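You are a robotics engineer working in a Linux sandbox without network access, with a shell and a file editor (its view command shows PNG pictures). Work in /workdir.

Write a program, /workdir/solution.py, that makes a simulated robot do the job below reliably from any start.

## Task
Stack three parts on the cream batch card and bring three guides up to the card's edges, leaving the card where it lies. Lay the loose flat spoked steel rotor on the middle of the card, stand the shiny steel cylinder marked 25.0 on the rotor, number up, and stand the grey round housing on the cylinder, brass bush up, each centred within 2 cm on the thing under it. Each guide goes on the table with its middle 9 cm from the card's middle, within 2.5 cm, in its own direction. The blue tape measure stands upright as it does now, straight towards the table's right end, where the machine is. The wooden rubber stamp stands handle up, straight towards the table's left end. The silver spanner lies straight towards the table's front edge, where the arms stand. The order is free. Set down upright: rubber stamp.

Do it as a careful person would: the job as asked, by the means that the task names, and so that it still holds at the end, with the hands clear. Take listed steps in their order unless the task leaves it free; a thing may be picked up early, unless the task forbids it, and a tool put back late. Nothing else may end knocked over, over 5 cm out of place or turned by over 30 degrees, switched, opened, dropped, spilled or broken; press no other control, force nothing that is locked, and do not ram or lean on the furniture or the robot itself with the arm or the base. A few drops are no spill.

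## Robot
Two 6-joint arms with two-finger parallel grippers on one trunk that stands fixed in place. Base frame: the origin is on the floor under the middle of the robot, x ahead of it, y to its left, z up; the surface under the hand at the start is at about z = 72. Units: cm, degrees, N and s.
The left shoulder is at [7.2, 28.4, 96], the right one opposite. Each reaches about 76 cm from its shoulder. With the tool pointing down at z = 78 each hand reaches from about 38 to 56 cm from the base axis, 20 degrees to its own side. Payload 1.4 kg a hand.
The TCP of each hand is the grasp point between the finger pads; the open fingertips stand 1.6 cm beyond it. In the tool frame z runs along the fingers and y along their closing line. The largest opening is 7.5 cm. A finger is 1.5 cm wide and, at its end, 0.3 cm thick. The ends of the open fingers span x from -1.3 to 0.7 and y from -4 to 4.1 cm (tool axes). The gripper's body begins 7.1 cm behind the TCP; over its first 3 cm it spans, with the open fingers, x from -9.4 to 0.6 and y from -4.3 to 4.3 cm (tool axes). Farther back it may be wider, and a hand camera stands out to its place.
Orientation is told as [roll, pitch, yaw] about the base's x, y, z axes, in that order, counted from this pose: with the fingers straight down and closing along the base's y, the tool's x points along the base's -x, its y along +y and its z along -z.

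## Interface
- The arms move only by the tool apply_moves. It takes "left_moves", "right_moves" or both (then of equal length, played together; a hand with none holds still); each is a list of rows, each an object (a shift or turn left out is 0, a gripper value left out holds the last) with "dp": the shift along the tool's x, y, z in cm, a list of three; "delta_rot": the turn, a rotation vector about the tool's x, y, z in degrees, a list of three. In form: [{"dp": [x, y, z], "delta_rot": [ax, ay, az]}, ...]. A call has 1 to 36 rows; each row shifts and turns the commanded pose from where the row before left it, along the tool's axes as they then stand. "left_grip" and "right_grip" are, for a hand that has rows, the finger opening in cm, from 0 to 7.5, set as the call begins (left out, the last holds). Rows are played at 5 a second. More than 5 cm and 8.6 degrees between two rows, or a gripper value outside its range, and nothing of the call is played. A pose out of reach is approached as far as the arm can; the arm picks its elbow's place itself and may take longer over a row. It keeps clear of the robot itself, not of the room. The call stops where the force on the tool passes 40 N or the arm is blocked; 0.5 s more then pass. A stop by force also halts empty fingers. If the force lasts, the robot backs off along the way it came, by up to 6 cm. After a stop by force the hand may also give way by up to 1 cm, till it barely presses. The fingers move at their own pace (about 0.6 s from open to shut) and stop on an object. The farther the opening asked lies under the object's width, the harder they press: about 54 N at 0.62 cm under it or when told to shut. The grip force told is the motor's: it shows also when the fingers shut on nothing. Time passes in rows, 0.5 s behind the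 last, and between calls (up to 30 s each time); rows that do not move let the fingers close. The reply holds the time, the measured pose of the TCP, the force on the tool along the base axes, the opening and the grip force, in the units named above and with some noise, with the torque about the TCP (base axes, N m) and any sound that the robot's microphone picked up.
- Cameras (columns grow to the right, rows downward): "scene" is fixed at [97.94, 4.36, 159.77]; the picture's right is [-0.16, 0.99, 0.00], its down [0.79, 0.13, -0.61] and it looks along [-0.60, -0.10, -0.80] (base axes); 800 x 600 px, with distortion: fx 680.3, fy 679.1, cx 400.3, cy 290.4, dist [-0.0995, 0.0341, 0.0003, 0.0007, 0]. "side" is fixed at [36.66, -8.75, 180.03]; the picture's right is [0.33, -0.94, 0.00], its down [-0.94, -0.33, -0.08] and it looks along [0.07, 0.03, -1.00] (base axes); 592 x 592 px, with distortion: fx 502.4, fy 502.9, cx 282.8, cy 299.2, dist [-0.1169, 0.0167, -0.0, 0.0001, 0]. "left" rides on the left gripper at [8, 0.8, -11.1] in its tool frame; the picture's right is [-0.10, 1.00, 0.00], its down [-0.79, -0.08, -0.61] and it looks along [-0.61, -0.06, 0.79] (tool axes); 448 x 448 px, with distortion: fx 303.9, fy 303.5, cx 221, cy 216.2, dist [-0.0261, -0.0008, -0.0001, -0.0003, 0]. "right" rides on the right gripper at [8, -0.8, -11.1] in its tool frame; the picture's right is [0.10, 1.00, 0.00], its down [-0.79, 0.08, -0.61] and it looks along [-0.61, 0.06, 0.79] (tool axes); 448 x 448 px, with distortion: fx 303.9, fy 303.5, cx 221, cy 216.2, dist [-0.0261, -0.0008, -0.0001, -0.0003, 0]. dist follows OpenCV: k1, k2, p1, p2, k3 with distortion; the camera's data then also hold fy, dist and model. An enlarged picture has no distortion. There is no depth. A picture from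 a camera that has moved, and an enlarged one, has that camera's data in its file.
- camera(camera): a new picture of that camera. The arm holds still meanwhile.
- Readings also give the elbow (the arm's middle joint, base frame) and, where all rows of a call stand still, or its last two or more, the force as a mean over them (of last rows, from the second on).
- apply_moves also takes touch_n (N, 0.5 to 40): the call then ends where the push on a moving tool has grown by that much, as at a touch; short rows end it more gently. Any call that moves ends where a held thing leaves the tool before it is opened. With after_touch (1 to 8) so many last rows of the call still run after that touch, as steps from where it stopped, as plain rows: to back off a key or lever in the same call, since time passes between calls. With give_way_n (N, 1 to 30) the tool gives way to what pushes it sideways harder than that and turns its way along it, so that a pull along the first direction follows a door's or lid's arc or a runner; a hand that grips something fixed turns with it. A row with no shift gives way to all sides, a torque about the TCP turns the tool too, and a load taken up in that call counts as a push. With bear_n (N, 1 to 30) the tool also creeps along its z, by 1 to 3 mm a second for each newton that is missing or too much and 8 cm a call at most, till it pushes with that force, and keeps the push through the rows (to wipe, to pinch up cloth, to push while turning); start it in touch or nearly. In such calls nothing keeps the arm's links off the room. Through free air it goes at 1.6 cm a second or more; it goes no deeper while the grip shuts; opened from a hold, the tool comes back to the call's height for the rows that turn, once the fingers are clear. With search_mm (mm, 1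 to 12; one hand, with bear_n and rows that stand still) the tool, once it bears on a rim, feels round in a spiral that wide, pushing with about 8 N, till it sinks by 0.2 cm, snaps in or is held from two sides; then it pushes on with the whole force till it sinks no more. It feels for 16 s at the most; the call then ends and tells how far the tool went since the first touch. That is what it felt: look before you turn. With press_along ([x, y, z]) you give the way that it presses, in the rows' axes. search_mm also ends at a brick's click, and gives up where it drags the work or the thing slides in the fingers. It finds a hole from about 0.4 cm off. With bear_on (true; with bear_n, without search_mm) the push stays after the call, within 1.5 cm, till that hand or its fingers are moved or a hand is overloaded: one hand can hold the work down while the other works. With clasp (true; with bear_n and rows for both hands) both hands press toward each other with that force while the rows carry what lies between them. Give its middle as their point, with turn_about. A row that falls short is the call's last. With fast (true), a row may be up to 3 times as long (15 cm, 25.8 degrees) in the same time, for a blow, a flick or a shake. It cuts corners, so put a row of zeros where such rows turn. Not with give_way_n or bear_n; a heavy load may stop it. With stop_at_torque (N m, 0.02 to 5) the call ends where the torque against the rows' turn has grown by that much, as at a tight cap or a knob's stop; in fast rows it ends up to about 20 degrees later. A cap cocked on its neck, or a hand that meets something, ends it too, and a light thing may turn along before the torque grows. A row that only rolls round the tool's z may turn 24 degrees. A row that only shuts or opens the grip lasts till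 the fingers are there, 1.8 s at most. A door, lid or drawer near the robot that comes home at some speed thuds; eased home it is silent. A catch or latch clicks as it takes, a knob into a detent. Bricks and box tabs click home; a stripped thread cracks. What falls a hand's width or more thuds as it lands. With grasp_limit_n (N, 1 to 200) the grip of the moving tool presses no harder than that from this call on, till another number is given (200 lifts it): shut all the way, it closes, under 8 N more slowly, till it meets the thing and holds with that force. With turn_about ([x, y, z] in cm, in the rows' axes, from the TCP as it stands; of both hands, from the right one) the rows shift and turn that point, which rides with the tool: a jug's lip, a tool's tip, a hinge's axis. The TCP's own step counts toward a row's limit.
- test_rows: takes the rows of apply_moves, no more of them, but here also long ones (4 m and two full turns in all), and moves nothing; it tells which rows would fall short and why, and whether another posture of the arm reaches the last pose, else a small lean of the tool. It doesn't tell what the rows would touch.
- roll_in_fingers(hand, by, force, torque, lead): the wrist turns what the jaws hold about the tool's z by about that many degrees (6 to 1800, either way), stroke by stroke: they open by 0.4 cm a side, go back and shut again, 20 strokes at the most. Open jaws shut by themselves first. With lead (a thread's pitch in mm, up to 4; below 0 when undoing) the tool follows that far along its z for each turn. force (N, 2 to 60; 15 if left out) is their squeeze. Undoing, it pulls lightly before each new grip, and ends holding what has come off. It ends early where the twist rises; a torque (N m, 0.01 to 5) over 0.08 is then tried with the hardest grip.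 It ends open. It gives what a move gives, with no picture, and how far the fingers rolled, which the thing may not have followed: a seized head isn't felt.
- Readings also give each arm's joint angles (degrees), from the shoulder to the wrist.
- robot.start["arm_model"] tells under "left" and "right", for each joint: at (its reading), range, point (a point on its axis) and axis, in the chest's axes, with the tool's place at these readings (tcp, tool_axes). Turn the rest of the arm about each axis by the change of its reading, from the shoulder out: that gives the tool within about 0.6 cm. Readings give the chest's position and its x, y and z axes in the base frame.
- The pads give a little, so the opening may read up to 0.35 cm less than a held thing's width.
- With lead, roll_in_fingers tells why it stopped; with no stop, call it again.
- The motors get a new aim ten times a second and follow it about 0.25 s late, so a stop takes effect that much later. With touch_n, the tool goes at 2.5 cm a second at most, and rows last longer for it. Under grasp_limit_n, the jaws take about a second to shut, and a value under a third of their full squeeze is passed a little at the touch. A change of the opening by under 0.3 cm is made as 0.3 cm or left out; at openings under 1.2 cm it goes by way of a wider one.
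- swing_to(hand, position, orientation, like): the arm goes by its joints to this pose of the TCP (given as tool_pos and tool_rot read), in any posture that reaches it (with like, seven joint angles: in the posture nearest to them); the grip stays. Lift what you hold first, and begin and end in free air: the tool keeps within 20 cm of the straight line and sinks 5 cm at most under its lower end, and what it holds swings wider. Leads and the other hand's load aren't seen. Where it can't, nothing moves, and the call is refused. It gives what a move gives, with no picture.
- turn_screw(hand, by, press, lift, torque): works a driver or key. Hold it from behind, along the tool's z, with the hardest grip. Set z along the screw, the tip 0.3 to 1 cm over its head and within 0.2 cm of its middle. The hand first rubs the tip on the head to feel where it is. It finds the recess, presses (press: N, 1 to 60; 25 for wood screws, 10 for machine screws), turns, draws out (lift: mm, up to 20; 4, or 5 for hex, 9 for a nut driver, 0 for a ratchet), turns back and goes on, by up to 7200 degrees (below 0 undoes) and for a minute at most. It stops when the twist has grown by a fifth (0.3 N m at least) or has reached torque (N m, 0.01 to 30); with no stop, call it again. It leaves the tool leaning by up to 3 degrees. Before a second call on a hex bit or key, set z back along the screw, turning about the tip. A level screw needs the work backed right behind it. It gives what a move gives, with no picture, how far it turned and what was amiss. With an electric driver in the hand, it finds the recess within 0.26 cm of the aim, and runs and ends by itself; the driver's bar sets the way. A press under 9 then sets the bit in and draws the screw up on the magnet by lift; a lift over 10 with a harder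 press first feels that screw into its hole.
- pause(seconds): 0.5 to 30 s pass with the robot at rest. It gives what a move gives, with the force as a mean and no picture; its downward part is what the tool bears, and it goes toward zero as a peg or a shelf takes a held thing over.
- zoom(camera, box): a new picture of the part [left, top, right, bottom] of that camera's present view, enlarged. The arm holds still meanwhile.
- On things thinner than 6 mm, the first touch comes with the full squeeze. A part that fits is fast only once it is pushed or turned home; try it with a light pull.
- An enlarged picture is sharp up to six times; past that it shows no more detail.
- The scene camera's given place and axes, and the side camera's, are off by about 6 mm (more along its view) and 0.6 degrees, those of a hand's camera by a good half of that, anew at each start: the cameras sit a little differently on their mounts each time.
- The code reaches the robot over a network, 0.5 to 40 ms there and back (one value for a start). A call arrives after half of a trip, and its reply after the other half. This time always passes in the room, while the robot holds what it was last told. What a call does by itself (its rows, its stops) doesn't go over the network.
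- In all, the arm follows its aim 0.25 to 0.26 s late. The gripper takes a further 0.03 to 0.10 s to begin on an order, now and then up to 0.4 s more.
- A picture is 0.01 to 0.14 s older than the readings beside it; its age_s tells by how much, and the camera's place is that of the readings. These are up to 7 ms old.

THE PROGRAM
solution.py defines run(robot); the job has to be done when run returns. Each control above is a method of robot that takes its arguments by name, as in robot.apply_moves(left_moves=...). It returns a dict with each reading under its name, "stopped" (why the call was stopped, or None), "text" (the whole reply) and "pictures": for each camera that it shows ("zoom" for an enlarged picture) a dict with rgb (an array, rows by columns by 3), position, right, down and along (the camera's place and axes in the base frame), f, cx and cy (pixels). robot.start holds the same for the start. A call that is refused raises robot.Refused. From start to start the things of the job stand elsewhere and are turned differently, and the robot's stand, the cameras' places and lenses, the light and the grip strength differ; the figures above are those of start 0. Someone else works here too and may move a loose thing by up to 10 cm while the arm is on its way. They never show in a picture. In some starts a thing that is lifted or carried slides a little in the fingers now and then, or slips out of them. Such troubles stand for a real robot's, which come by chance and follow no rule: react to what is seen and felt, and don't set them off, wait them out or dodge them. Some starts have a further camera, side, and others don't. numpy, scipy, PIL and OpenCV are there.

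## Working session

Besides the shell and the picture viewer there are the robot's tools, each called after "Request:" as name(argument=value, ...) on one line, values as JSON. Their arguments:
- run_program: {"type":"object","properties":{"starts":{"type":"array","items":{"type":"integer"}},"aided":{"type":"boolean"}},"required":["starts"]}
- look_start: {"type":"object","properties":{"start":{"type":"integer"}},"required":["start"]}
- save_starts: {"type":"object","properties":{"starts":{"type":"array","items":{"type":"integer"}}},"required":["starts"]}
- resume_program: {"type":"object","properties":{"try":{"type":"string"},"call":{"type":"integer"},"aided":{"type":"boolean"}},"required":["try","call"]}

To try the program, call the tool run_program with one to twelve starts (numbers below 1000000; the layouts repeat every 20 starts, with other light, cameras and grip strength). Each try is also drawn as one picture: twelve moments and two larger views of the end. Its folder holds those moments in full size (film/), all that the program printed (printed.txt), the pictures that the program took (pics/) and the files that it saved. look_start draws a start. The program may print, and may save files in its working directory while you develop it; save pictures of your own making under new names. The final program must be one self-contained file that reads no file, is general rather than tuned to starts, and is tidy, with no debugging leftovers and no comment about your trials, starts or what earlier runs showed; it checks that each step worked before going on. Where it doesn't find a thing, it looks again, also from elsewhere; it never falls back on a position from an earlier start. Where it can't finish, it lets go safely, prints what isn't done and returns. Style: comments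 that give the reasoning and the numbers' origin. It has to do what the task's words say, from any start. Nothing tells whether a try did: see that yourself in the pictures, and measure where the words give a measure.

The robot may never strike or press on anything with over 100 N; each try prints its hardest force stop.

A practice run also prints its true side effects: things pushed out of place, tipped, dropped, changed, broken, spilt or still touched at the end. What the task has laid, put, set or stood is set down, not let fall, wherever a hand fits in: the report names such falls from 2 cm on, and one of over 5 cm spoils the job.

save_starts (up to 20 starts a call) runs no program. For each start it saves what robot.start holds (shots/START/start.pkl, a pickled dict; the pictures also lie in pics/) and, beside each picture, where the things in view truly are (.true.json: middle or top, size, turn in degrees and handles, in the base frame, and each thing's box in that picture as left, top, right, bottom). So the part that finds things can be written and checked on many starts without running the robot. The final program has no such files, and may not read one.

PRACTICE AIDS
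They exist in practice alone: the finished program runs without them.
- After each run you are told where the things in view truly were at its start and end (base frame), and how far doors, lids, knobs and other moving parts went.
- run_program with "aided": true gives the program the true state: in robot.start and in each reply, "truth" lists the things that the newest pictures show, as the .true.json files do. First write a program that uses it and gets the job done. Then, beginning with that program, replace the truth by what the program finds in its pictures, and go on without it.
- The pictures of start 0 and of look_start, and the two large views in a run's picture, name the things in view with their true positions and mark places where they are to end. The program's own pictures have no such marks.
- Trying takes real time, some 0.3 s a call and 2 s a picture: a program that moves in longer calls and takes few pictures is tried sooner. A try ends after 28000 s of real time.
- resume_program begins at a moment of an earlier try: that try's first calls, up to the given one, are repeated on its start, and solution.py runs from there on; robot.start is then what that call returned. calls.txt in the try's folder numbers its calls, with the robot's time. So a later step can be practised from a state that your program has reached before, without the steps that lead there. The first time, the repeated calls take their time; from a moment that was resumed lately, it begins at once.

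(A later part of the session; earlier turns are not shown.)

```bash
cd /workdir; wc -l src/*.py dev/*.py; cat src/1_base.py src/2_shapes.py
```

```text
   148 src/1_base.py
   149 src/2_shapes.py
   350 src/3_vision.py
   237 src/4_belief.py
   222 src/5_plan.py
   362 src/6_job.py
    47 dev/cal.py
    35 dev/cal2.py
     8 dev/cat.py
    19 dev/common.py
    31 dev/geo.py
    17 dev/geo2.py
    14 dev/lag.py
    77 dev/lib0.py
    14 dev/mont.py
    19 dev/p_cal.py
    23 dev/p_data.py
    14 dev/p_shape.py
    20 dev/shape.py
    12 dev/summ.py
    14 dev/t.py
    19 dev/t_cal.py
    32 dev/t_fing.py
    53 dev/t_opt.py
    43 dev/t_plan.py
    19 dev/t_search.py
     8 dev/t_shape.py
  2006 total
"""Stack rotor, cylinder and housing on the batch card and set three guides beside it.

Things are found by fitting their outlines to pictures.  Every fit also feeds one Kalman
filter, which holds the things' places together with the errors of the cameras and of the
arms' joints, so the hands and the things come to agree within a few millimetres.  Each
move is planned against a model of the hand and of all that stands on the table, and each
step is looked at before the next begins.

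Units: cm, degrees, N.  A pose is a pair (position, rotation matrix) in the base frame.
"""
import copy
import itertools
from collections import namedtuple

import cv2
import numpy as np
from scipy.ndimage import map_coordinates, maximum_filter
from scipy.spatial.transform import Rotation, Slerp

TABLE = 72.0                     # height of the table's top
WORK_AREA = (20, 71, -55, 38)    # x and y range that a hand can reach; the bins begin behind it
X, Y, Z = np.eye(3)


# ---------------------------------------------------------------- geometry

def unit(v):
    return v / (np.linalg.norm(v, axis=-1, keepdims=True) + 1e-12)


def turn(axis, degrees):
    """Rotation matrix about a unit axis; a stack of them for an array of angles."""
    a = np.radians(np.asarray(degrees, float))[..., None, None]
    k = np.cross(np.eye(3), axis)
    return np.eye(3) + np.sin(a) * k + (1 - np.cos(a)) * (k @ k)


def spin(vector):
    """Rotation matrix of a rotation vector in degrees."""
    return cv2.Rodrigues(np.radians(np.asarray(vector, float)))[0]


def spin_of(R):
    return Rotation.from_matrix(R).as_rotvec(degrees=True)


def yaw_of(R):
    return np.degrees(np.arctan2(R[..., 1, 0], R[..., 0, 0]))


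def wrap(degrees, period=360):
    return (degrees + period / 2) % period - period / 2


def place(pose, points):
    """Points given in the axes of a pose, or of a stack of poses, in the outer frame."""
    moved = points @ np.swapaxes(pose[1], -1, -2)
    return moved + (pose[0][..., None, :] if points.ndim > 1 else pose[0])


def compose(a, b):
    return a[0] + a[1] @ b[0], a[1] @ b[1]


def invert(pose):
    return -pose[1].T @ pose[0], pose[1].T


def shifted(pose, by):
    """A pose moved by by[:3] and turned about its own origin by by[3:], both in base axes."""
    return pose[0] + by[:3], spin(by[3:]) @ pose[1]


def raised(pose, height):
    return pose[0] + height * Z, pose[1]


def difference(a, b):
    """The shift and turn that take pose b to pose a."""
    return np.r_[a[0] - b[0], spin_of(a[1] @ b[1].T)]


# ---------------------------------------------------------------- arm kinematics
# The lengths are the distances between the joints' axes in robot.start["arm_model"].
# Joint angles here: heading, shoulder, elbow, wrist pitch, wrist swing, roll; elbow, swing
# and roll are 0 when straight.

HANDS = ('right', 'left')
FOOT = {'right': np.array([6., -30, 96]), 'left': np.array([6., 30, 96])}
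SHOULDER_OUT, UPPER_ARM, FOREARM, WRIST_LINK = 2.0, 26.4, 25.22, 7.37
WRIST = np.array([-4.4, 0, -16.66])    # where the swing and roll axes meet, in tool axes
DOWN = np.diag([-1., 1, -1])           # the tool's axes at roll, pitch and yaw 0
# The model's ranges less 5 degrees.  The elbow stays 16 degrees bent: that costs 0.5 cm of
# reach and keeps it off the stretched pose, where friction would govern it.
JOINT_LOW = np.array([-100, -60, 16, -69, -80, -113])
JOINT_HIGH = np.array([100, 110, 156, 97, 80, 113])


def chain(hand, q):
    """Shoulder, elbow, wrist pitch joint and wrist, and the axes of the link between the last
    two, for one set of joint angles or a stack."""
    R = turn(Z, q[..., 0])
    points = [FOOT[hand] + SHOULDER_OUT * R[..., 0]]
    for joint, length in ((1, UPPER_ARM), (2, FOREARM), (3, WRIST_LINK)):
        R = R @ turn(Y, q[..., joint])
        points.append(points[-1] + length * R[..., 2])
    return points, R


def forward(hand, q):
    """The tool's pose at these joint angles."""
    points, R = chain(hand, q)
    R = R @ turn(X, -q[..., 4]) @ turn(Z, q[..., 5])
    return points[-1] - R @ WRIST, R


def inverse(hand, p, R):
    """Joint angles, elbow up, for one tool pose or a stack.  Out of reach gives elbow 0."""
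    wrist = p + R @ WRIST - FOOT[hand]
    heading = np.arctan2(wrist[..., 1], wrist[..., 0])
    R = turn(Z, -np.degrees(heading)) @ R
    swing = np.arcsin(np.clip(R[..., 1, 2], -1, 1))
    pitch = np.arctan2(R[..., 0, 2], R[..., 2, 2]) % (2 * np.pi)
    roll = np.arctan2(R[..., 1, 0], R[..., 1, 1])
    out = np.hypot(wrist[..., 0], wrist[..., 1]) - SHOULDER_OUT - WRIST_LINK * np.sin(pitch)
    up = wrist[..., 2] - WRIST_LINK * np.cos(pitch)
    cosine = (out ** 2 + up ** 2 - UPPER_ARM ** 2 - FOREARM ** 2) / (2 * UPPER_ARM * FOREARM)
    elbow = np.arccos(np.clip(cosine, -1, 1))
    shoulder = np.arctan2(out, up) - np.arctan2(FOREARM * np.sin(elbow),
                                                UPPER_ARM + FOREARM * np.cos(elbow))
    return np.degrees(np.stack([heading, shoulder, elbow, pitch - shoulder - elbow, swing, roll], -1))


def joint_margin(q):
    """Degrees to the nearest joint's limit; below 0 the pose cannot be used."""
    return np.minimum(q - JOINT_LOW, JOINT_HIGH - q).min(-1)


def aimed(heading, tilt, bank=0):
    """Tool axes: fingers down, tilted forward about their closing line, the whole then banked
    sideways and turned to a heading.  The hand's camera trails behind the heading."""
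    return turn(Z, heading) @ turn(X, bank) @ turn(Y, -tilt) @ DOWN


def read_pose(reply, hand):
    R = Rotation.from_euler('xyz', reply[hand + '_tool_rot'], degrees=True).as_matrix()
    return np.array(reply[hand + '_tool_pos'], float), R @ DOWN


# ---------------------------------------------------------------- shapes
# Sizes were measured in enlarged pictures.  A convex body is given by its corners.  A thing's
# origin is the middle of its foot, and its x axis runs along its length.

def ring(radius, z, x=0.0, count=32):
    a = np.linspace(0, 2 * np.pi, count, endpoint=False)
    return np.c_[x + radius * np.cos(a), radius * np.sin(a), np.full(count, float(z))]


def lathe(*levels, x=0.0, count=32):
    """Corners of a round body, from (radius, z) pairs."""
    return np.vstack([ring(radius, z, x, count) for radius, z in levels])


def lattice(xs, ys, zs):
    """All points with these coordinates; with two of each, the corners of a box."""
    return np.array(list(itertools.product(xs, ys, zs)), float)


def slab(profile, half_width):
    """Corners of a body with this (x, z) profile."""
    return np.array([(x, y, z) for x, z in profile for y in (-half_width, half_width)])


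def plate(plan, low, high):
    """Corners of a body with this (x, y) plan."""
    return np.array([(x, y, z) for x, y in plan for z in (low, high)])


def tape_profile(inset):
    arc = [((3.53 - inset) * np.cos(a), 3.25 + (3.53 - inset) * np.sin(a))
           for a in np.radians(range(10, 171, 16))]
    return arc + [(side * (x - inset), z) for side in (-1, 1) for x, z in ((3.58, 0.4), (3.35, inset))]


class Shape:
    """parts:   convex bodies; together they give the outline and the room taken.
    inlays:  faces and bodies whose rims show as edges within that outline.
    marks:   (cue, points, points around): the cue shows on the former and not on the latter.
    period:  the turn after which the thing stands the same; 0 for a round one.
    support: the share of its edges that a picture must show for it to count as seen.
    lopsided: half a turn changes its looks, so it is fitted both ways round."""

    def __init__(self, parts, inlays=(), marks=(), period=0, support=0.6, lopsided=False):
        self.parts, self.inlays, self.marks = parts, inlays, marks
        self.period, self.support = period, support
        self.ways = [self]
        if lopsided:
            parts, inlays = ([body * [-1, -1, 1] for body in bodies] for bodies in (parts, inlays))
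            self.ways.append(Shape(parts, inlays, marks, period, support))
        self.corners = np.vstack(parts)
        self.box = lattice(*zip(self.corners.min(0), self.corners.max(0)))
        self.middle = self.box.mean(0)
        self.height = self.corners[:, 2].max()
        self.radius = np.hypot(self.corners[:, 0], self.corners[:, 1]).max()


ROTOR, CYLINDER, HOUSING = STACK = 'rotor', 'cylinder', 'housing'
TAPE, STAMP, SPANNER = GUIDES = 'tape measure', 'rubber stamp', 'spanner'
CARD, BOTTLE = 'card', 'spray bottle'
UNDER = {CYLINDER: ROTOR, HOUSING: CYLINDER}

KNOB = lathe(*[(1.57 * np.cos(a), 6.18 + 1.57 * np.sin(a)) for a in np.linspace(-0.6, 1.4, 9)], (0.95, 4.15))
SHAFT = np.linspace(-7.5, 7.5, 9)
OVAL = [1, 0.64, 1]
NOWHERE = np.zeros((0, 3))

SHAPES = {
    CARD: Shape(
        [lattice((-6.35, 6.35), (-3.81, 3.81), (0,))],
        marks=[('cream', ring(3.2, 0, count=12), ring(9, 0, count=12))],
        period=180, support=0.75),
    # The bottle is no part of the job, but it is the one tall thing within the arms' reach.
    BOTTLE: Shape(
        [np.vstack([lathe((4.1, 0), (4.2, 7.6), (3.1, 10)) * OVAL, ring(1.3, 14.1)]),
         lathe((1.3, 14.1), (1.55, 16), (1.55, 17.6)),
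         slab([(-4.0, 18.4), (-2.6, 22.1), (4.4, 22.4), (4.4, 20)], 1.1),
         lattice((4.4, 5.8), (-0.75, 0.75), (20.7, 22.2))],
        marks=[('brass', ring(1.2, 16.3, count=8), lathe((2.5, 9), (5, 13), count=8))],
        period=360, support=0.5),
    HOUSING: Shape(
        [lathe((2.38, 0), (2.38, 2.1)), lathe((1.03, 2.1), (1.03, 2.93))],
        [ring(2.38, 2.1), lathe((1.03, 2.3), (1.03, 2.93))],
        [('brass', ring(0.75, 2.6, count=8), ring(2.3, 1.5, count=8)),
         ('busy', ring(0.6, 2.9, count=8), ring(5, 1, count=12))]),
    STAMP: Shape(
        [np.vstack([lattice((-3.05, 3.05), (-1.38, 1.38), (0.05, 1.63)),
                    lattice((-2.8, 2.8), (-1.15, 1.15), (1.86,))]),
         lathe((0.75, 1.86), (0.75, 4.2)), KNOB],
        marks=[('warm', np.vstack([ring(0.5, z, count=3) for z in (1, 3, 5, 6.5)]), ring(6, 4, count=12))],
        period=180),
    TAPE: Shape(
        [np.vstack([slab(tape_profile(0), 1.31), slab(tape_profile(0.27), 1.58)])],
        marks=[('dark', lathe((1, 1.8), (1, 3.3), (1, 4.8), count=4), NOWHERE),
               ('near blue', lathe((1.5, 3), (1.5, 5), count=6), ring(8, 3, count=12))],
        period=180),
    ROTOR: Shape(
        [lathe((2.7, 0), (2.7, 0.85)), lathe((1.05, 0.85), (1.05, 1.2))],
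        [ring(2.7, 0.85), ring(2.22, 0.85), lathe((1.05, 0.6), (1.05, 1.2))],
        [('dark', ring(0.7, 1.0, count=8), ring(3.8, 0.4, count=12)),
         ('busy', ring(1.7, 0.6, count=16), ring(4.4, 0.4, count=12))]),
    CYLINDER: Shape(
        [lathe((2.38, 0), (2.38, 2.5))],
        [ring(2.38, 2.5)],
        [('busy', lathe((0.3, 2.5), (0.8, 2.5), count=6), ring(4.6, 1.2, count=12)),
         ('plain', ring(1.8, 2.5, count=16), NOWHERE),
         ('no brass', ring(0.75, 2.7, count=8), NOWHERE)]),
    SPANNER: Shape(
        [plate([(-6.8, -0.58), (-6.8, 0.58), (6.1, 0.74), (6.1, -0.74)], 0.25, 0.58),
         lathe((1.05, 0), (1.05, 0.9), x=-7.62),
         plate([(5.9, 0), (6.3, 1.0), (6.85, 0.62), (6.85, -0.6), (6.3, -1.0)], 0.05, 0.6),
         plate([(6.3, 1.0), (6.8, 1.35), (7.4, 1.46), (7.9, 1.35), (8.3, 1.02), (6.7, 0.58)], 0.05, 0.6),
         plate([(6.3, -1.0), (6.8, -1.35), (7.4, -1.46), (8.2, -1.2), (8.7, -0.45), (6.7, -0.8)], 0.05, 0.6)],
        [ring(0.72, 0.9, x=-7.62)],
        [('busy', lattice(SHAFT, (-0.5, 0.5), (0.5,)), lattice(SHAFT[2:-2], (-3.2, 3.2), (0.3,))),
         ('busy', lattice((-8, -7, 7, 8), (-0.8, 0.8), (0.5,)), lattice((-11, 11), (-1, 1), (0.3,)))],
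        period=180, support=0.55, lopsided=True),
}

# Sections through a finger in tool axes: z, x from, x to, thickness at the camera's side.
FINGER = [(1.6, -0.58, 0.53, 0.28), (-1.28, -2.65, 0.67, 0.68), (-4.5, -4.7, 0.67, 2.02)]
FINGERTIP = lattice(FINGER[0][1:3], (0,), FINGER[0][:1])
PLATFORM = lattice((-10, 16.5), (-43, 43), (78, 85.5))      # the beam that carries the arms


def fingers(opening):
    """The fingers' blades in tool axes; the first two bodies are their ends."""
    sections = [np.array([(x0, 0, z), (x1, 0, z), (x1, thick, z), (x0, 0.3, z)]) + opening / 2 * Y
                for z, x0, x1, thick in FINGER]
    return [np.vstack(pair) * [1, side, 1] for pair in zip(sections, sections[1:]) for side in (-1, 1)]


def gripper(opening):
    """The fingers' blades and roots, and the palm, in tool axes."""
    root = slab([(0.7, -4.5), (-5, -3.3), (-9.4, -5.5), (-9.4, -7), (0.7, -7)], 1.3) + (opening / 2 + 1.3) * Y
    return fingers(opening) + [root, root * [1, -1, 1], lattice((-9.4, 0.7), (-4.5, 4.5), (-9.5, -5.8))]


def arm_bodies(hand, q, opening):
    """The convex bodies of a hand and its arm, for one set of joint angles or a stack."""
    motor = lathe((3.4, -9), (3.4, -20), x=WRIST[0], count=8)
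    stalk = lattice((-1.5, 8), (-1.6, 1.6), (-13, -11.4))
    camera = lattice((7, 10.4), (-2.2, 2.2), (-13.6, -10.3))
    tool, (joints, link) = forward(hand, q), chain(hand, q)
    girth = unit(np.vstack([lattice(*[(-1, 1)] * 3), np.eye(3), -np.eye(3)])) * 4
    rods = [*zip(joints, joints[1:]), (joints[3], joints[3] - 7 * link[..., 0])]    # the last: the swing motor
    return ([place(tool, body) for body in gripper(opening) + [motor, stalk, camera]]
            + [np.concatenate([end[..., None, :] + girth for end in rod], -2) for rod in rods])
```

```bash
cd /workdir; cat src/3_vision.py
```

```text
# ---------------------------------------------------------------- pictures

def ramp(value, low, high):
    return np.clip((value - low) / (high - low), 0, 1)


def blur(image, sigma):
    return cv2.GaussianBlur(image, (0, 0), sigma)


def pick(image, uv, *layer):
    """The pixels nearest to these places; outside the picture, those of its border."""
    u = np.clip(np.rint(uv[..., 0]), 0, image.shape[1] - 1).astype(np.intp)
    v = np.clip(np.rint(uv[..., 1]), 0, image.shape[0] - 1).astype(np.intp)
    return image[(v, u, *layer)]


def step_height(xx, xy, yy, nx, ny):
    """From products of gradients, the step across a normal less any step along it."""
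    across = xx * (nx * nx) + xy * (2 * nx * ny) + yy * (ny * ny)
    return np.maximum(np.sqrt(np.abs(across)) - 1.2 * np.sqrt(np.abs(xx + yy - across)), 0)


class View:
    """A picture with its camera.  'told' is the camera's pose as the robot tells it, 'pose'
    the best estimate of the true one."""

    def __init__(self, camera, picture):
        self.camera, self.picture, self.rgb = camera, picture, picture['rgb']
        u, _, vt = np.linalg.svd(np.array([picture[k] for k in ('right', 'down', 'along')], float).T)
        self.told = self.pose = np.array(picture['position'], float), u @ vt
        self.focal = np.array([picture['f'], picture.get('fy', picture['f'])], float)
        self.centre = np.array([picture['cx'], picture['cy']], float)
        self.dist = np.array(picture.get('dist', np.zeros(5)), float)
        self.size = np.array(self.rgb.shape[1::-1])
        self.nearby = []     # convex bodies that ride with the camera, in the camera's axes
        self.table = None

    def project(self, points):
        return self.project_own((points - self.pose[0]) @ self.pose[1])

    def project_own(self, points):
        """Pixels of points given in the camera's axes."""
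        # The clipping keeps points far outside the view from folding back into it.
        xy = np.clip(points[..., :2] / np.maximum(points[..., 2:], 0.1), -1.3, 1.3)
        if self.dist.any():      # the tangential terms come to under a quarter pixel
            r2 = (xy ** 2).sum(-1, keepdims=True)
            xy = xy * (1 + r2 * (self.dist[0] + r2 * self.dist[1]))
        return xy * self.focal + self.centre

    def depth(self, points):
        return (points - self.pose[0]) @ self.pose[1][:, 2]

    def clear(self, bodies=(), margin=3):
        """Mask of the pixels that neither the hand nor these convex bodies hide."""
        mask = np.ones(self.rgb.shape[:2], np.uint8)
        ahead = [body for body in bodies if self.depth(body).max() > 0]
        for uv in [self.project_own(body) for body in self.nearby] + [self.project(body) for body in ahead]:
            cv2.fillConvexPoly(mask, cv2.convexHull(np.rint(uv).astype(np.int32)), 0)
        mask[[0, -1]] = mask[:, [0, -1]] = 0
        return cv2.erode(mask, np.ones((2 * margin + 1,) * 2, np.uint8)) > 0

    def table_colour(self):
        """Log colour of the bare table: the white and the brightness that cues refer to."""
        if self.table is None:
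            uv = lattice(np.linspace(0, self.size[0], 60), np.linspace(0, self.size[1], 60), (0,))[:, :2]
            rays = np.c_[(uv - self.centre) / self.focal, np.ones(len(uv))] @ self.pose[1].T
            hit = self.pose[0] + rays * (TABLE - self.pose[0][2]) / np.minimum(rays[:, 2:], -1e-3)
            x0, x1, y0, y1 = WORK_AREA
            on = (hit[:, 0] > x0) & (hit[:, 0] < x1) & (hit[:, 1] > y0) & (hit[:, 1] < y1)
            on &= pick(self.clear(), uv)
            colours = np.log(pick(self.rgb, uv[on] if on.sum() > 50 else uv) + Sheet.BLACK)
            # The floor beside the table is darker, so the darkest third is left out.
            light = colours.mean(1)
            self.table = np.median(colours[light >= np.percentile(light, 35)], axis=0)
        return self.table


class Sheet:
    """The part of a view around some points, in log colour relative to the table: that takes
    out the exposure and the colour cast.  Filter widths are given in cm at the thing."""

    BLACK = 20.0    # added before the log, so that the grain in black areas makes no edges

    def __init__(self, view, points, depth, clear):
        uv = view.project(points)
        self.view, self.scale = view, view.focal[0] / max(depth, 5)       # pixels per cm
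        self.corner = np.clip(uv.min(0) - 8, 0, view.size - 16).astype(int)
        end = np.clip(uv.max(0) + 8, self.corner + 16, view.size).astype(int)
        window = np.s_[self.corner[1]:end[1], self.corner[0]:end[0]]
        self.log = (np.log(view.rgb[window] + self.BLACK) - view.table_colour()).astype(np.float32)
        self.clear = clear[window].copy()
        self.clear[[0, -1]] = self.clear[:, [0, -1]] = False
        # Products of the colour gradients (xx, xy, yy), scaled so that a step of height h gives h squared.
        sigma = self.pixels(0.05)
        smooth = blur(self.log, sigma) * float(sigma * np.sqrt(2 * np.pi) / 8)
        gx, gy = (cv2.Sobel(smooth, cv2.CV_32F, *order) for order in ((1, 0), (0, 1)))
        self.tensor = (gx * gx).mean(2), (gx * gy).mean(2), (gy * gy).mean(2)
        self.cache = {}

    def project(self, points):
        return self.view.project(points) - self.corner

    def pixels(self, cm):
        return max(0.8, cm * self.scale)

    def edge(self, uv, normal):
        """Height of the step at these pixels."""
        return step_height(*(map_coordinates(layer, [uv[..., 1], uv[..., 0]], order=1, mode='nearest')
                             for layer in self.tensor), normal[..., 0], normal[..., 1])

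    def edge_near(self, uv, normal):
        """From 0 to 1, whether a step with about this normal lies within 1 mm of these pixels.
        Steps count alike from a contrast of about 15% on."""
        if 'near' not in self.cache:
            disc = cv2.getStructuringElement(cv2.MORPH_ELLIPSE, (2 * round(0.04 * self.scale) + 1,) * 2)
            heights = (step_height(*self.tensor, float(np.cos(a)), float(np.sin(a)))
                       for a in np.arange(12) * np.pi / 12)
            self.cache['near'] = [blur(cv2.dilate(h / (h + 0.08), disc), 0.06 * self.scale) for h in heights]
            self.cache['near'] = np.dstack(self.cache['near'])
        direction = np.rint(np.arctan2(normal[:, 1], normal[:, 0]) * 12 / np.pi).astype(int) % 12
        return pick(self.cache['near'], uv, direction)

    def cue(self, name):
        """A map from 0 to 1 of how well each pixel shows a colour or texture.  Each ramp runs
        from what bare table shows to what the thing shows in the poorest light."""
        if name in self.cache:
            return self.cache[name]
        red, green, blue = cv2.split(blur(self.log, self.pixels(0.1)))
        warmth, blueness = red - blue, ramp(blue - (red + green) / 2, 0.15, 0.3)
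        if name == 'cream':
            found = ramp(warmth, 0.015, 0.05) * ramp(-warmth, -0.6, -0.45) * ramp(green, -0.45, -0.25)
        elif name == 'warm':
            found = ramp(warmth, 0.2, 0.4)
        elif name == 'brass':       # its top may glare white, but then its side still shows
            found = ramp(blur(ramp(warmth, 0.1, 0.35), self.pixels(0.3)), 0.05, 0.3)
        elif name == 'no brass':
            found = 1 - self.cue('brass')
        elif name == 'dark':
            found = np.maximum(ramp(-(red + green) / 2, 0.3, 0.7), blueness)
        elif name == 'near blue':
            box = (int(3 * self.scale) + 1,) * 2
            found = np.sqrt(ramp(cv2.blur(cv2.blur(blueness, box), box), 0.003, 0.12))
        else:
            steps = np.sqrt(self.tensor[0] + self.tensor[2])
            found = (ramp(blur(steps, self.pixels(0.3)), 0.04, 0.16) if name == 'busy' else
                     1 - ramp(blur(steps, self.pixels(0.08)), 0.04, 0.12))
        self.cache[name] = found
        return found

    def mean_cue(self, name, points, hidden=0.0):
        """Mean of a cue over the last axis of points; 'hidden' if none of them can be seen."""
        uv = self.project(points)
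        seen = pick(self.clear, uv)
        return ((pick(self.cue(name), uv) * seen).sum(-1) + 0.1 * hidden) / (seen.sum(-1) + 0.1)


def outline(view, shape, pose, count):
    """About 'count' points on the edges that a shape shows in a view, in the shape's own axes,
    with the edges' directions."""
    def project(points):
        return view.project(place(pose, points))

    rims = [body[cv2.convexHull(project(body).astype(np.float32), returnPoints=False)[:, 0]]
            for body in (*shape.parts, *shape.inlays)]
    start = np.vstack(rims)
    step = np.vstack([np.roll(rim, -1, 0) - rim for rim in rims])
    owner = np.repeat(np.arange(len(rims)), [len(rim) for rim in rims])
    length = np.linalg.norm(project(start + step) - project(start), axis=1) + 1e-9
    ends = np.cumsum(length)
    along = (np.arange(count) + 0.5) * ends[-1] / count
    i = np.searchsorted(ends, along)
    points = start[i] + step[i] * (1 - (ends[i] - along) / length[i])[:, None]
    # A part's rim is no outline where it lies within another part's.
    uv, keep = project(points), np.ones(count, bool)
    for k, rim in enumerate(rims[:len(shape.parts)]):
        corners = project(rim)
        side = np.roll(corners, -1, 0) - corners
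        offset = uv[:, None] - corners
        within = (side[:, 0] * offset[..., 1] - side[:, 1] * offset[..., 0] > -1e-6).all(1)
        keep &= ~(within & (owner[i] != k) & (owner[i] < len(shape.parts)))
    keep[0] = True      # never none, even for a shape that is squeezed into the picture's border
    return points[keep], unit(step[i][keep])


def edge_lines(sheet, pose, points, directions):
    """Pixels and unit normals of outline points."""
    uv = sheet.project(place(pose, points))
    tangent = sheet.project(place(pose, points + 0.01 * directions)) - uv
    return uv, unit(tangent[:, ::-1] * [1, -1])


def mark_shown(sheet, mark, pose, shifts=0, hidden=0.7):
    """How well a mark shows, from 0 to 1; 'hidden' where it cannot be seen."""
    cue, on, off = mark
    return (sheet.mean_cue(cue, place(pose, on) + shifts, hidden)
            * (1 - 0.7 * sheet.mean_cue(cue, place(pose, off) + shifts)))


def slide(sheet, shape, trials, reach, axes):
    """Slide each trial pose up to 'reach' along two axes; scores and poses of the local bests."""
    steps = np.arange(-reach, reach + 0.01, 0.2)       # a step is about the filter's width
    shifts = lattice(steps, steps, (0,))[:, None, :2] @ axes
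    found = []
    for trial in trials:
        points, directions = outline(sheet.view, shape, trial, 70)
        normal = edge_lines(sheet, trial, points, directions)[1]
        uv = sheet.project(place(trial, points) + shifts)
        seen = pick(sheet.clear, uv)
        # The 6 keeps a pose from winning with the few points that are left of it at the border
        # of what can be seen.
        score = (sheet.edge_near(uv, normal) * seen).sum(1) / (seen.sum(1) + 6)
        peaks = np.flatnonzero(score == maximum_filter(score.reshape(len(steps), -1), 3).ravel())
        peaks = peaks[np.argsort(-score[peaks])[:12]]
        marks = np.min([np.ones(len(peaks))] + [mark_shown(sheet, m, trial, shifts[peaks]) for m in shape.marks], 0)
        found += [(score[i] * (0.5 + mark), (trial[0] + shifts[i, 0], trial[1])) for i, mark in zip(peaks, marks)]
    return found


def best_apart(found, apart, share, count):
    """Of scored poses the best few that lie apart and reach a share of the top score."""
    top, kept = max((score for score, _ in found), default=0), []
    for score, pose in sorted(found, key=lambda f: -f[0]):
        if len(kept) == count or score < share * top:
            break
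        if all(np.linalg.norm(pose[0] - other[0]) > apart for other in kept):
            kept.append(pose)
    return kept


Fit = namedtuple('Fit', 'pose spread support marks good merit')


def refine(sheet, shape, pose, guess, spread):
    """From 'pose' on, pull a shape's edges onto the picture's, against the pull of the guess."""
    prior = np.linalg.inv(spread)
    for window in (0.4, 0.25, 0.2, 0.15, 0.15):        # cm searched to each side of an edge
        points, directions = outline(sheet.view, shape, pose, 140)
        uv, normal = edge_lines(sheet, pose, points, directions)
        seen = pick(sheet.clear, uv)
        offsets = np.linspace(-1, 1, 25) * max(window * sheet.scale, 2.0)
        probes = uv[:, None] + offsets[:, None] * normal[:, None]
        height = sheet.edge(probes, normal[:, None]) * pick(sheet.clear, probes)
        # Of the peaks across each edge take a strong one that is near.
        peak = (height >= np.roll(height, 1, 1)) & (height >= np.roll(height, -1, 1))
        peak[:, [0, -1]] = False
        i = (peak * height / (height + 0.1) * (1 - 0.5 * (offsets / offsets[-1]) ** 2)).argmax(1)
        height = np.where(seen & peak.any(1), height[np.arange(len(i)), i], 0)
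        miss = offsets[i] / sheet.scale
        slope = np.stack([((sheet.project(place(shifted(pose, 0.01 * d), points)) - uv) * normal).sum(1)
                          for d in np.eye(6)], 1) / (0.01 * sheet.scale)
        # The shapes are true to about 0.5 mm, and neighbouring points share that error:
        # all of them together count as 12 independent ones.
        trust = height / (height + 0.05) * 12 / len(points) / 0.05 ** 2
        step, off = np.zeros(6), difference(pose, guess)
        for _ in range(4):
            weight = trust / (1 + ((miss - slope @ step) / (0.4 * window)) ** 2)
            information = slope.T @ (slope * weight[:, None]) + prior
            step = np.linalg.solve(information, slope.T @ (weight * miss) - prior @ off)
        pose = shifted(pose, step)
    residual = np.abs(miss - slope @ step)
    support = ((residual < max(0.1, 1.2 / sheet.scale)) * ramp(height, 0.015, 0.04)).sum() / max(seen.sum(), 1)
    marks = min([mark_shown(sheet, mark, pose) for mark in shape.marks], default=1.0)
    surprise = (off + step) @ prior @ (off + step)     # chi square of 6 degrees of freedom
    good = support > shape.support and seen.mean() > 0.25 and marks > 0.15 and surprise < 30
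    # Among good fits, crisp edges right under the outline beat the soft ones of a shadow.
    crisp = (height / (height + 0.08) / (1 + (residual / max(0.06, 0.7 / sheet.scale)) ** 2)).sum()
    merit = crisp / (seen.sum() + 6) + 0.2 * marks - surprise / 400
    return Fit(pose, np.linalg.inv(information), support, marks, good, merit)


def fit(view, shape, guess, spread, clear, frame=np.eye(3), rough=True):
    """Fit a shape's edges to a view.  'spread' is the covariance of the guess (shift in cm,
    turn in degrees); the result holds the pose and what is left of that covariance.  The fit
    is tried along the rows of 'frame' and turned about the last, as far as the spread says."""
    shift = np.sqrt(np.diag(frame @ spread[:3, :3] @ frame.T))
    reach = np.clip(3 * shift[:2].max(), 0.6, 6)
    levels = (0, -1.2 * shift[2], 1.2 * shift[2]) if shift[2] > 0.7 else (0,)
    step = np.degrees(0.4 / shape.radius)               # the far end moves 0.4 cm a step
    turns = np.sqrt(frame[2] @ spread[3:, 3:] @ frame[2])
    steps = min(2.5 * turns, 30) // step if shape.period or frame[2, 2] < 1 else 0
    trials = [(guess[0] + level * frame[2], turn(frame[2], k * step) @ guess[1])
              for level in levels for k in np.arange(-steps, steps + 1)]
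    room = np.vstack([place(trial, shape.box) for trial in trials])
    room = np.vstack([room + d for d in (reach + 2.5) * lattice(*[(-1, 1)] * 3)])
    sheet = Sheet(view, room, view.depth(place(guess, shape.middle)), clear)
    fits = [refine(sheet, way, pose, guess, spread) for way in shape.ways for pose in
            (best_apart(slide(sheet, way, trials, reach, frame[:2]), 0.3, 0.75, 4) if rough else [guess])]
    return max(fits, key=lambda f: (f.good, f.merit))


def likely_places(sheet, shape, z):
    """The places on the whole table where a shape's marks show, each with the yaws to try."""
    x0, x1, y0, y1 = WORK_AREA
    xs, ys = np.arange(x0, x1, 0.5), np.arange(y0, y1, 0.5)
    cells = np.stack([*np.meshgrid(xs, ys, indexing='ij'), np.full((len(xs), len(ys)), z)], -1)[:, :, None]
    cue, on, _ = shape.marks[0]
    off_axis = np.hypot(on[:, 0], on[:, 1])
    alive = sheet.mean_cue(cue, cells + on[off_axis < off_axis.min() + 0.7]) > 0.1
    directed = np.ptp(on[:, 0]) > 2 * np.ptp(on[:, 1])
    yaws = np.arange(0, shape.period, shape.period / 24) if directed else [0]
    scores = np.zeros((len(yaws), len(xs), len(ys)), np.float32)
    for score, yaw in zip(scores, yaws):
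        score[alive] = np.prod([mark_shown(sheet, mark, (np.zeros(3), turn(Z, yaw)), cells[alive], 0)
                                for mark in shape.marks], 0)
    score = blur(scores.max(0), 0.7)        # smoothing puts the peak in the middle of a plateau
    peaks = np.argwhere((score == maximum_filter(score, 5)) & (score > max(0.05, 0.15 * score.max())))
    step = np.degrees(0.5 / shape.radius)
    turns = np.arange(-2, 3) * step if directed else np.arange(0, max(shape.period, 1), step)
    peaks = sorted(peaks, key=lambda ij: -score[tuple(ij)])[:max(200 // len(turns), 5)]
    return [(cells[i, j, 0], yaws[scores[:, i, j].argmax()] + turns) for i, j in peaks]


def search(view, shape, clear, z=TABLE):
    """The best fit of a shape that stands anywhere on the table, or None."""
    x0, x1, y0, y1 = WORK_AREA
    room = lattice(np.arange(x0 - 6, x1 + 7, 3), np.arange(y0 - 6, y1 + 7, 3), (z, z + shape.height))
    room = room[pick(clear, view.project(room)) & (view.depth(room) > 5)]
    if len(room) < 4:
        return None
    sheet = Sheet(view, room, np.percentile(view.depth(room), 35), clear)
    reach = min(0.5 + 0.4 * max(shape.radius, shape.height), 3.4)      # marks place a large thing less well
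    found = [result for p, yaws in likely_places(sheet, shape, z)
             for result in slide(sheet, shape, [(p, turn(Z, yaw)) for yaw in yaws], reach, np.eye(3)[:2])]
    spread = np.diag([0.4, 0.4, 0.15, 1, 1, 20 / shape.radius]) ** 2
    fits = [fit(view, shape, pose, spread, clear) for pose in best_apart(found, 2, 0.6, 5)]
    return max((f for f in fits if f.good and f.marks > 0.35), key=lambda f: f.support + 0.3 * f.marks, default=None)


def stitch(tiles):
    """Join overlapping enlarged pictures of one camera into one.  They differ in f, cx and cy,
    and in their exposure, which is evened out where they overlap."""
    f = min(tile['f'] for tile in tiles)
    spans = [(-np.array([t['cx'], t['cy']]) * f / t['f'], np.array(t['rgb'].shape[1::-1]) * f / t['f'])
             for t in tiles]
    low = np.min([corner for corner, _ in spans], 0)
    size = tuple(int(n) for n in np.max([corner + extent for corner, extent in spans], 0) - low)
    total = np.zeros((size[1], size[0], 4), np.float32)       # weighted colours, and the weight
    for tile, (corner, _) in zip(tiles, spans):
        inside = np.pad(np.ones(np.subtract(tile['rgb'].shape[:2], 2), np.uint8), 1)
        layer = np.dstack([tile['rgb'], cv2.distanceTransform(inside, cv2.DIST_C, 3) + 1e-3])
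        affine = np.c_[np.eye(2) * f / tile['f'], corner - low]
        layer = cv2.warpAffine(layer, affine, size, borderMode=cv2.BORDER_REPLICATE)
        both = (layer[..., 3] > 1) & (total[..., 3] > 1)
        if both.any():
            layer[..., :3] *= (total[both, :3] / total[both, 3:]).mean(0) / layer[both, :3].mean(0)
        layer[..., :3] *= layer[..., 3:]
        total += layer
    return dict(tiles[0], rgb=total[..., :3] / total[..., 3:], f=f, cx=-low[0], cy=-low[1])
```

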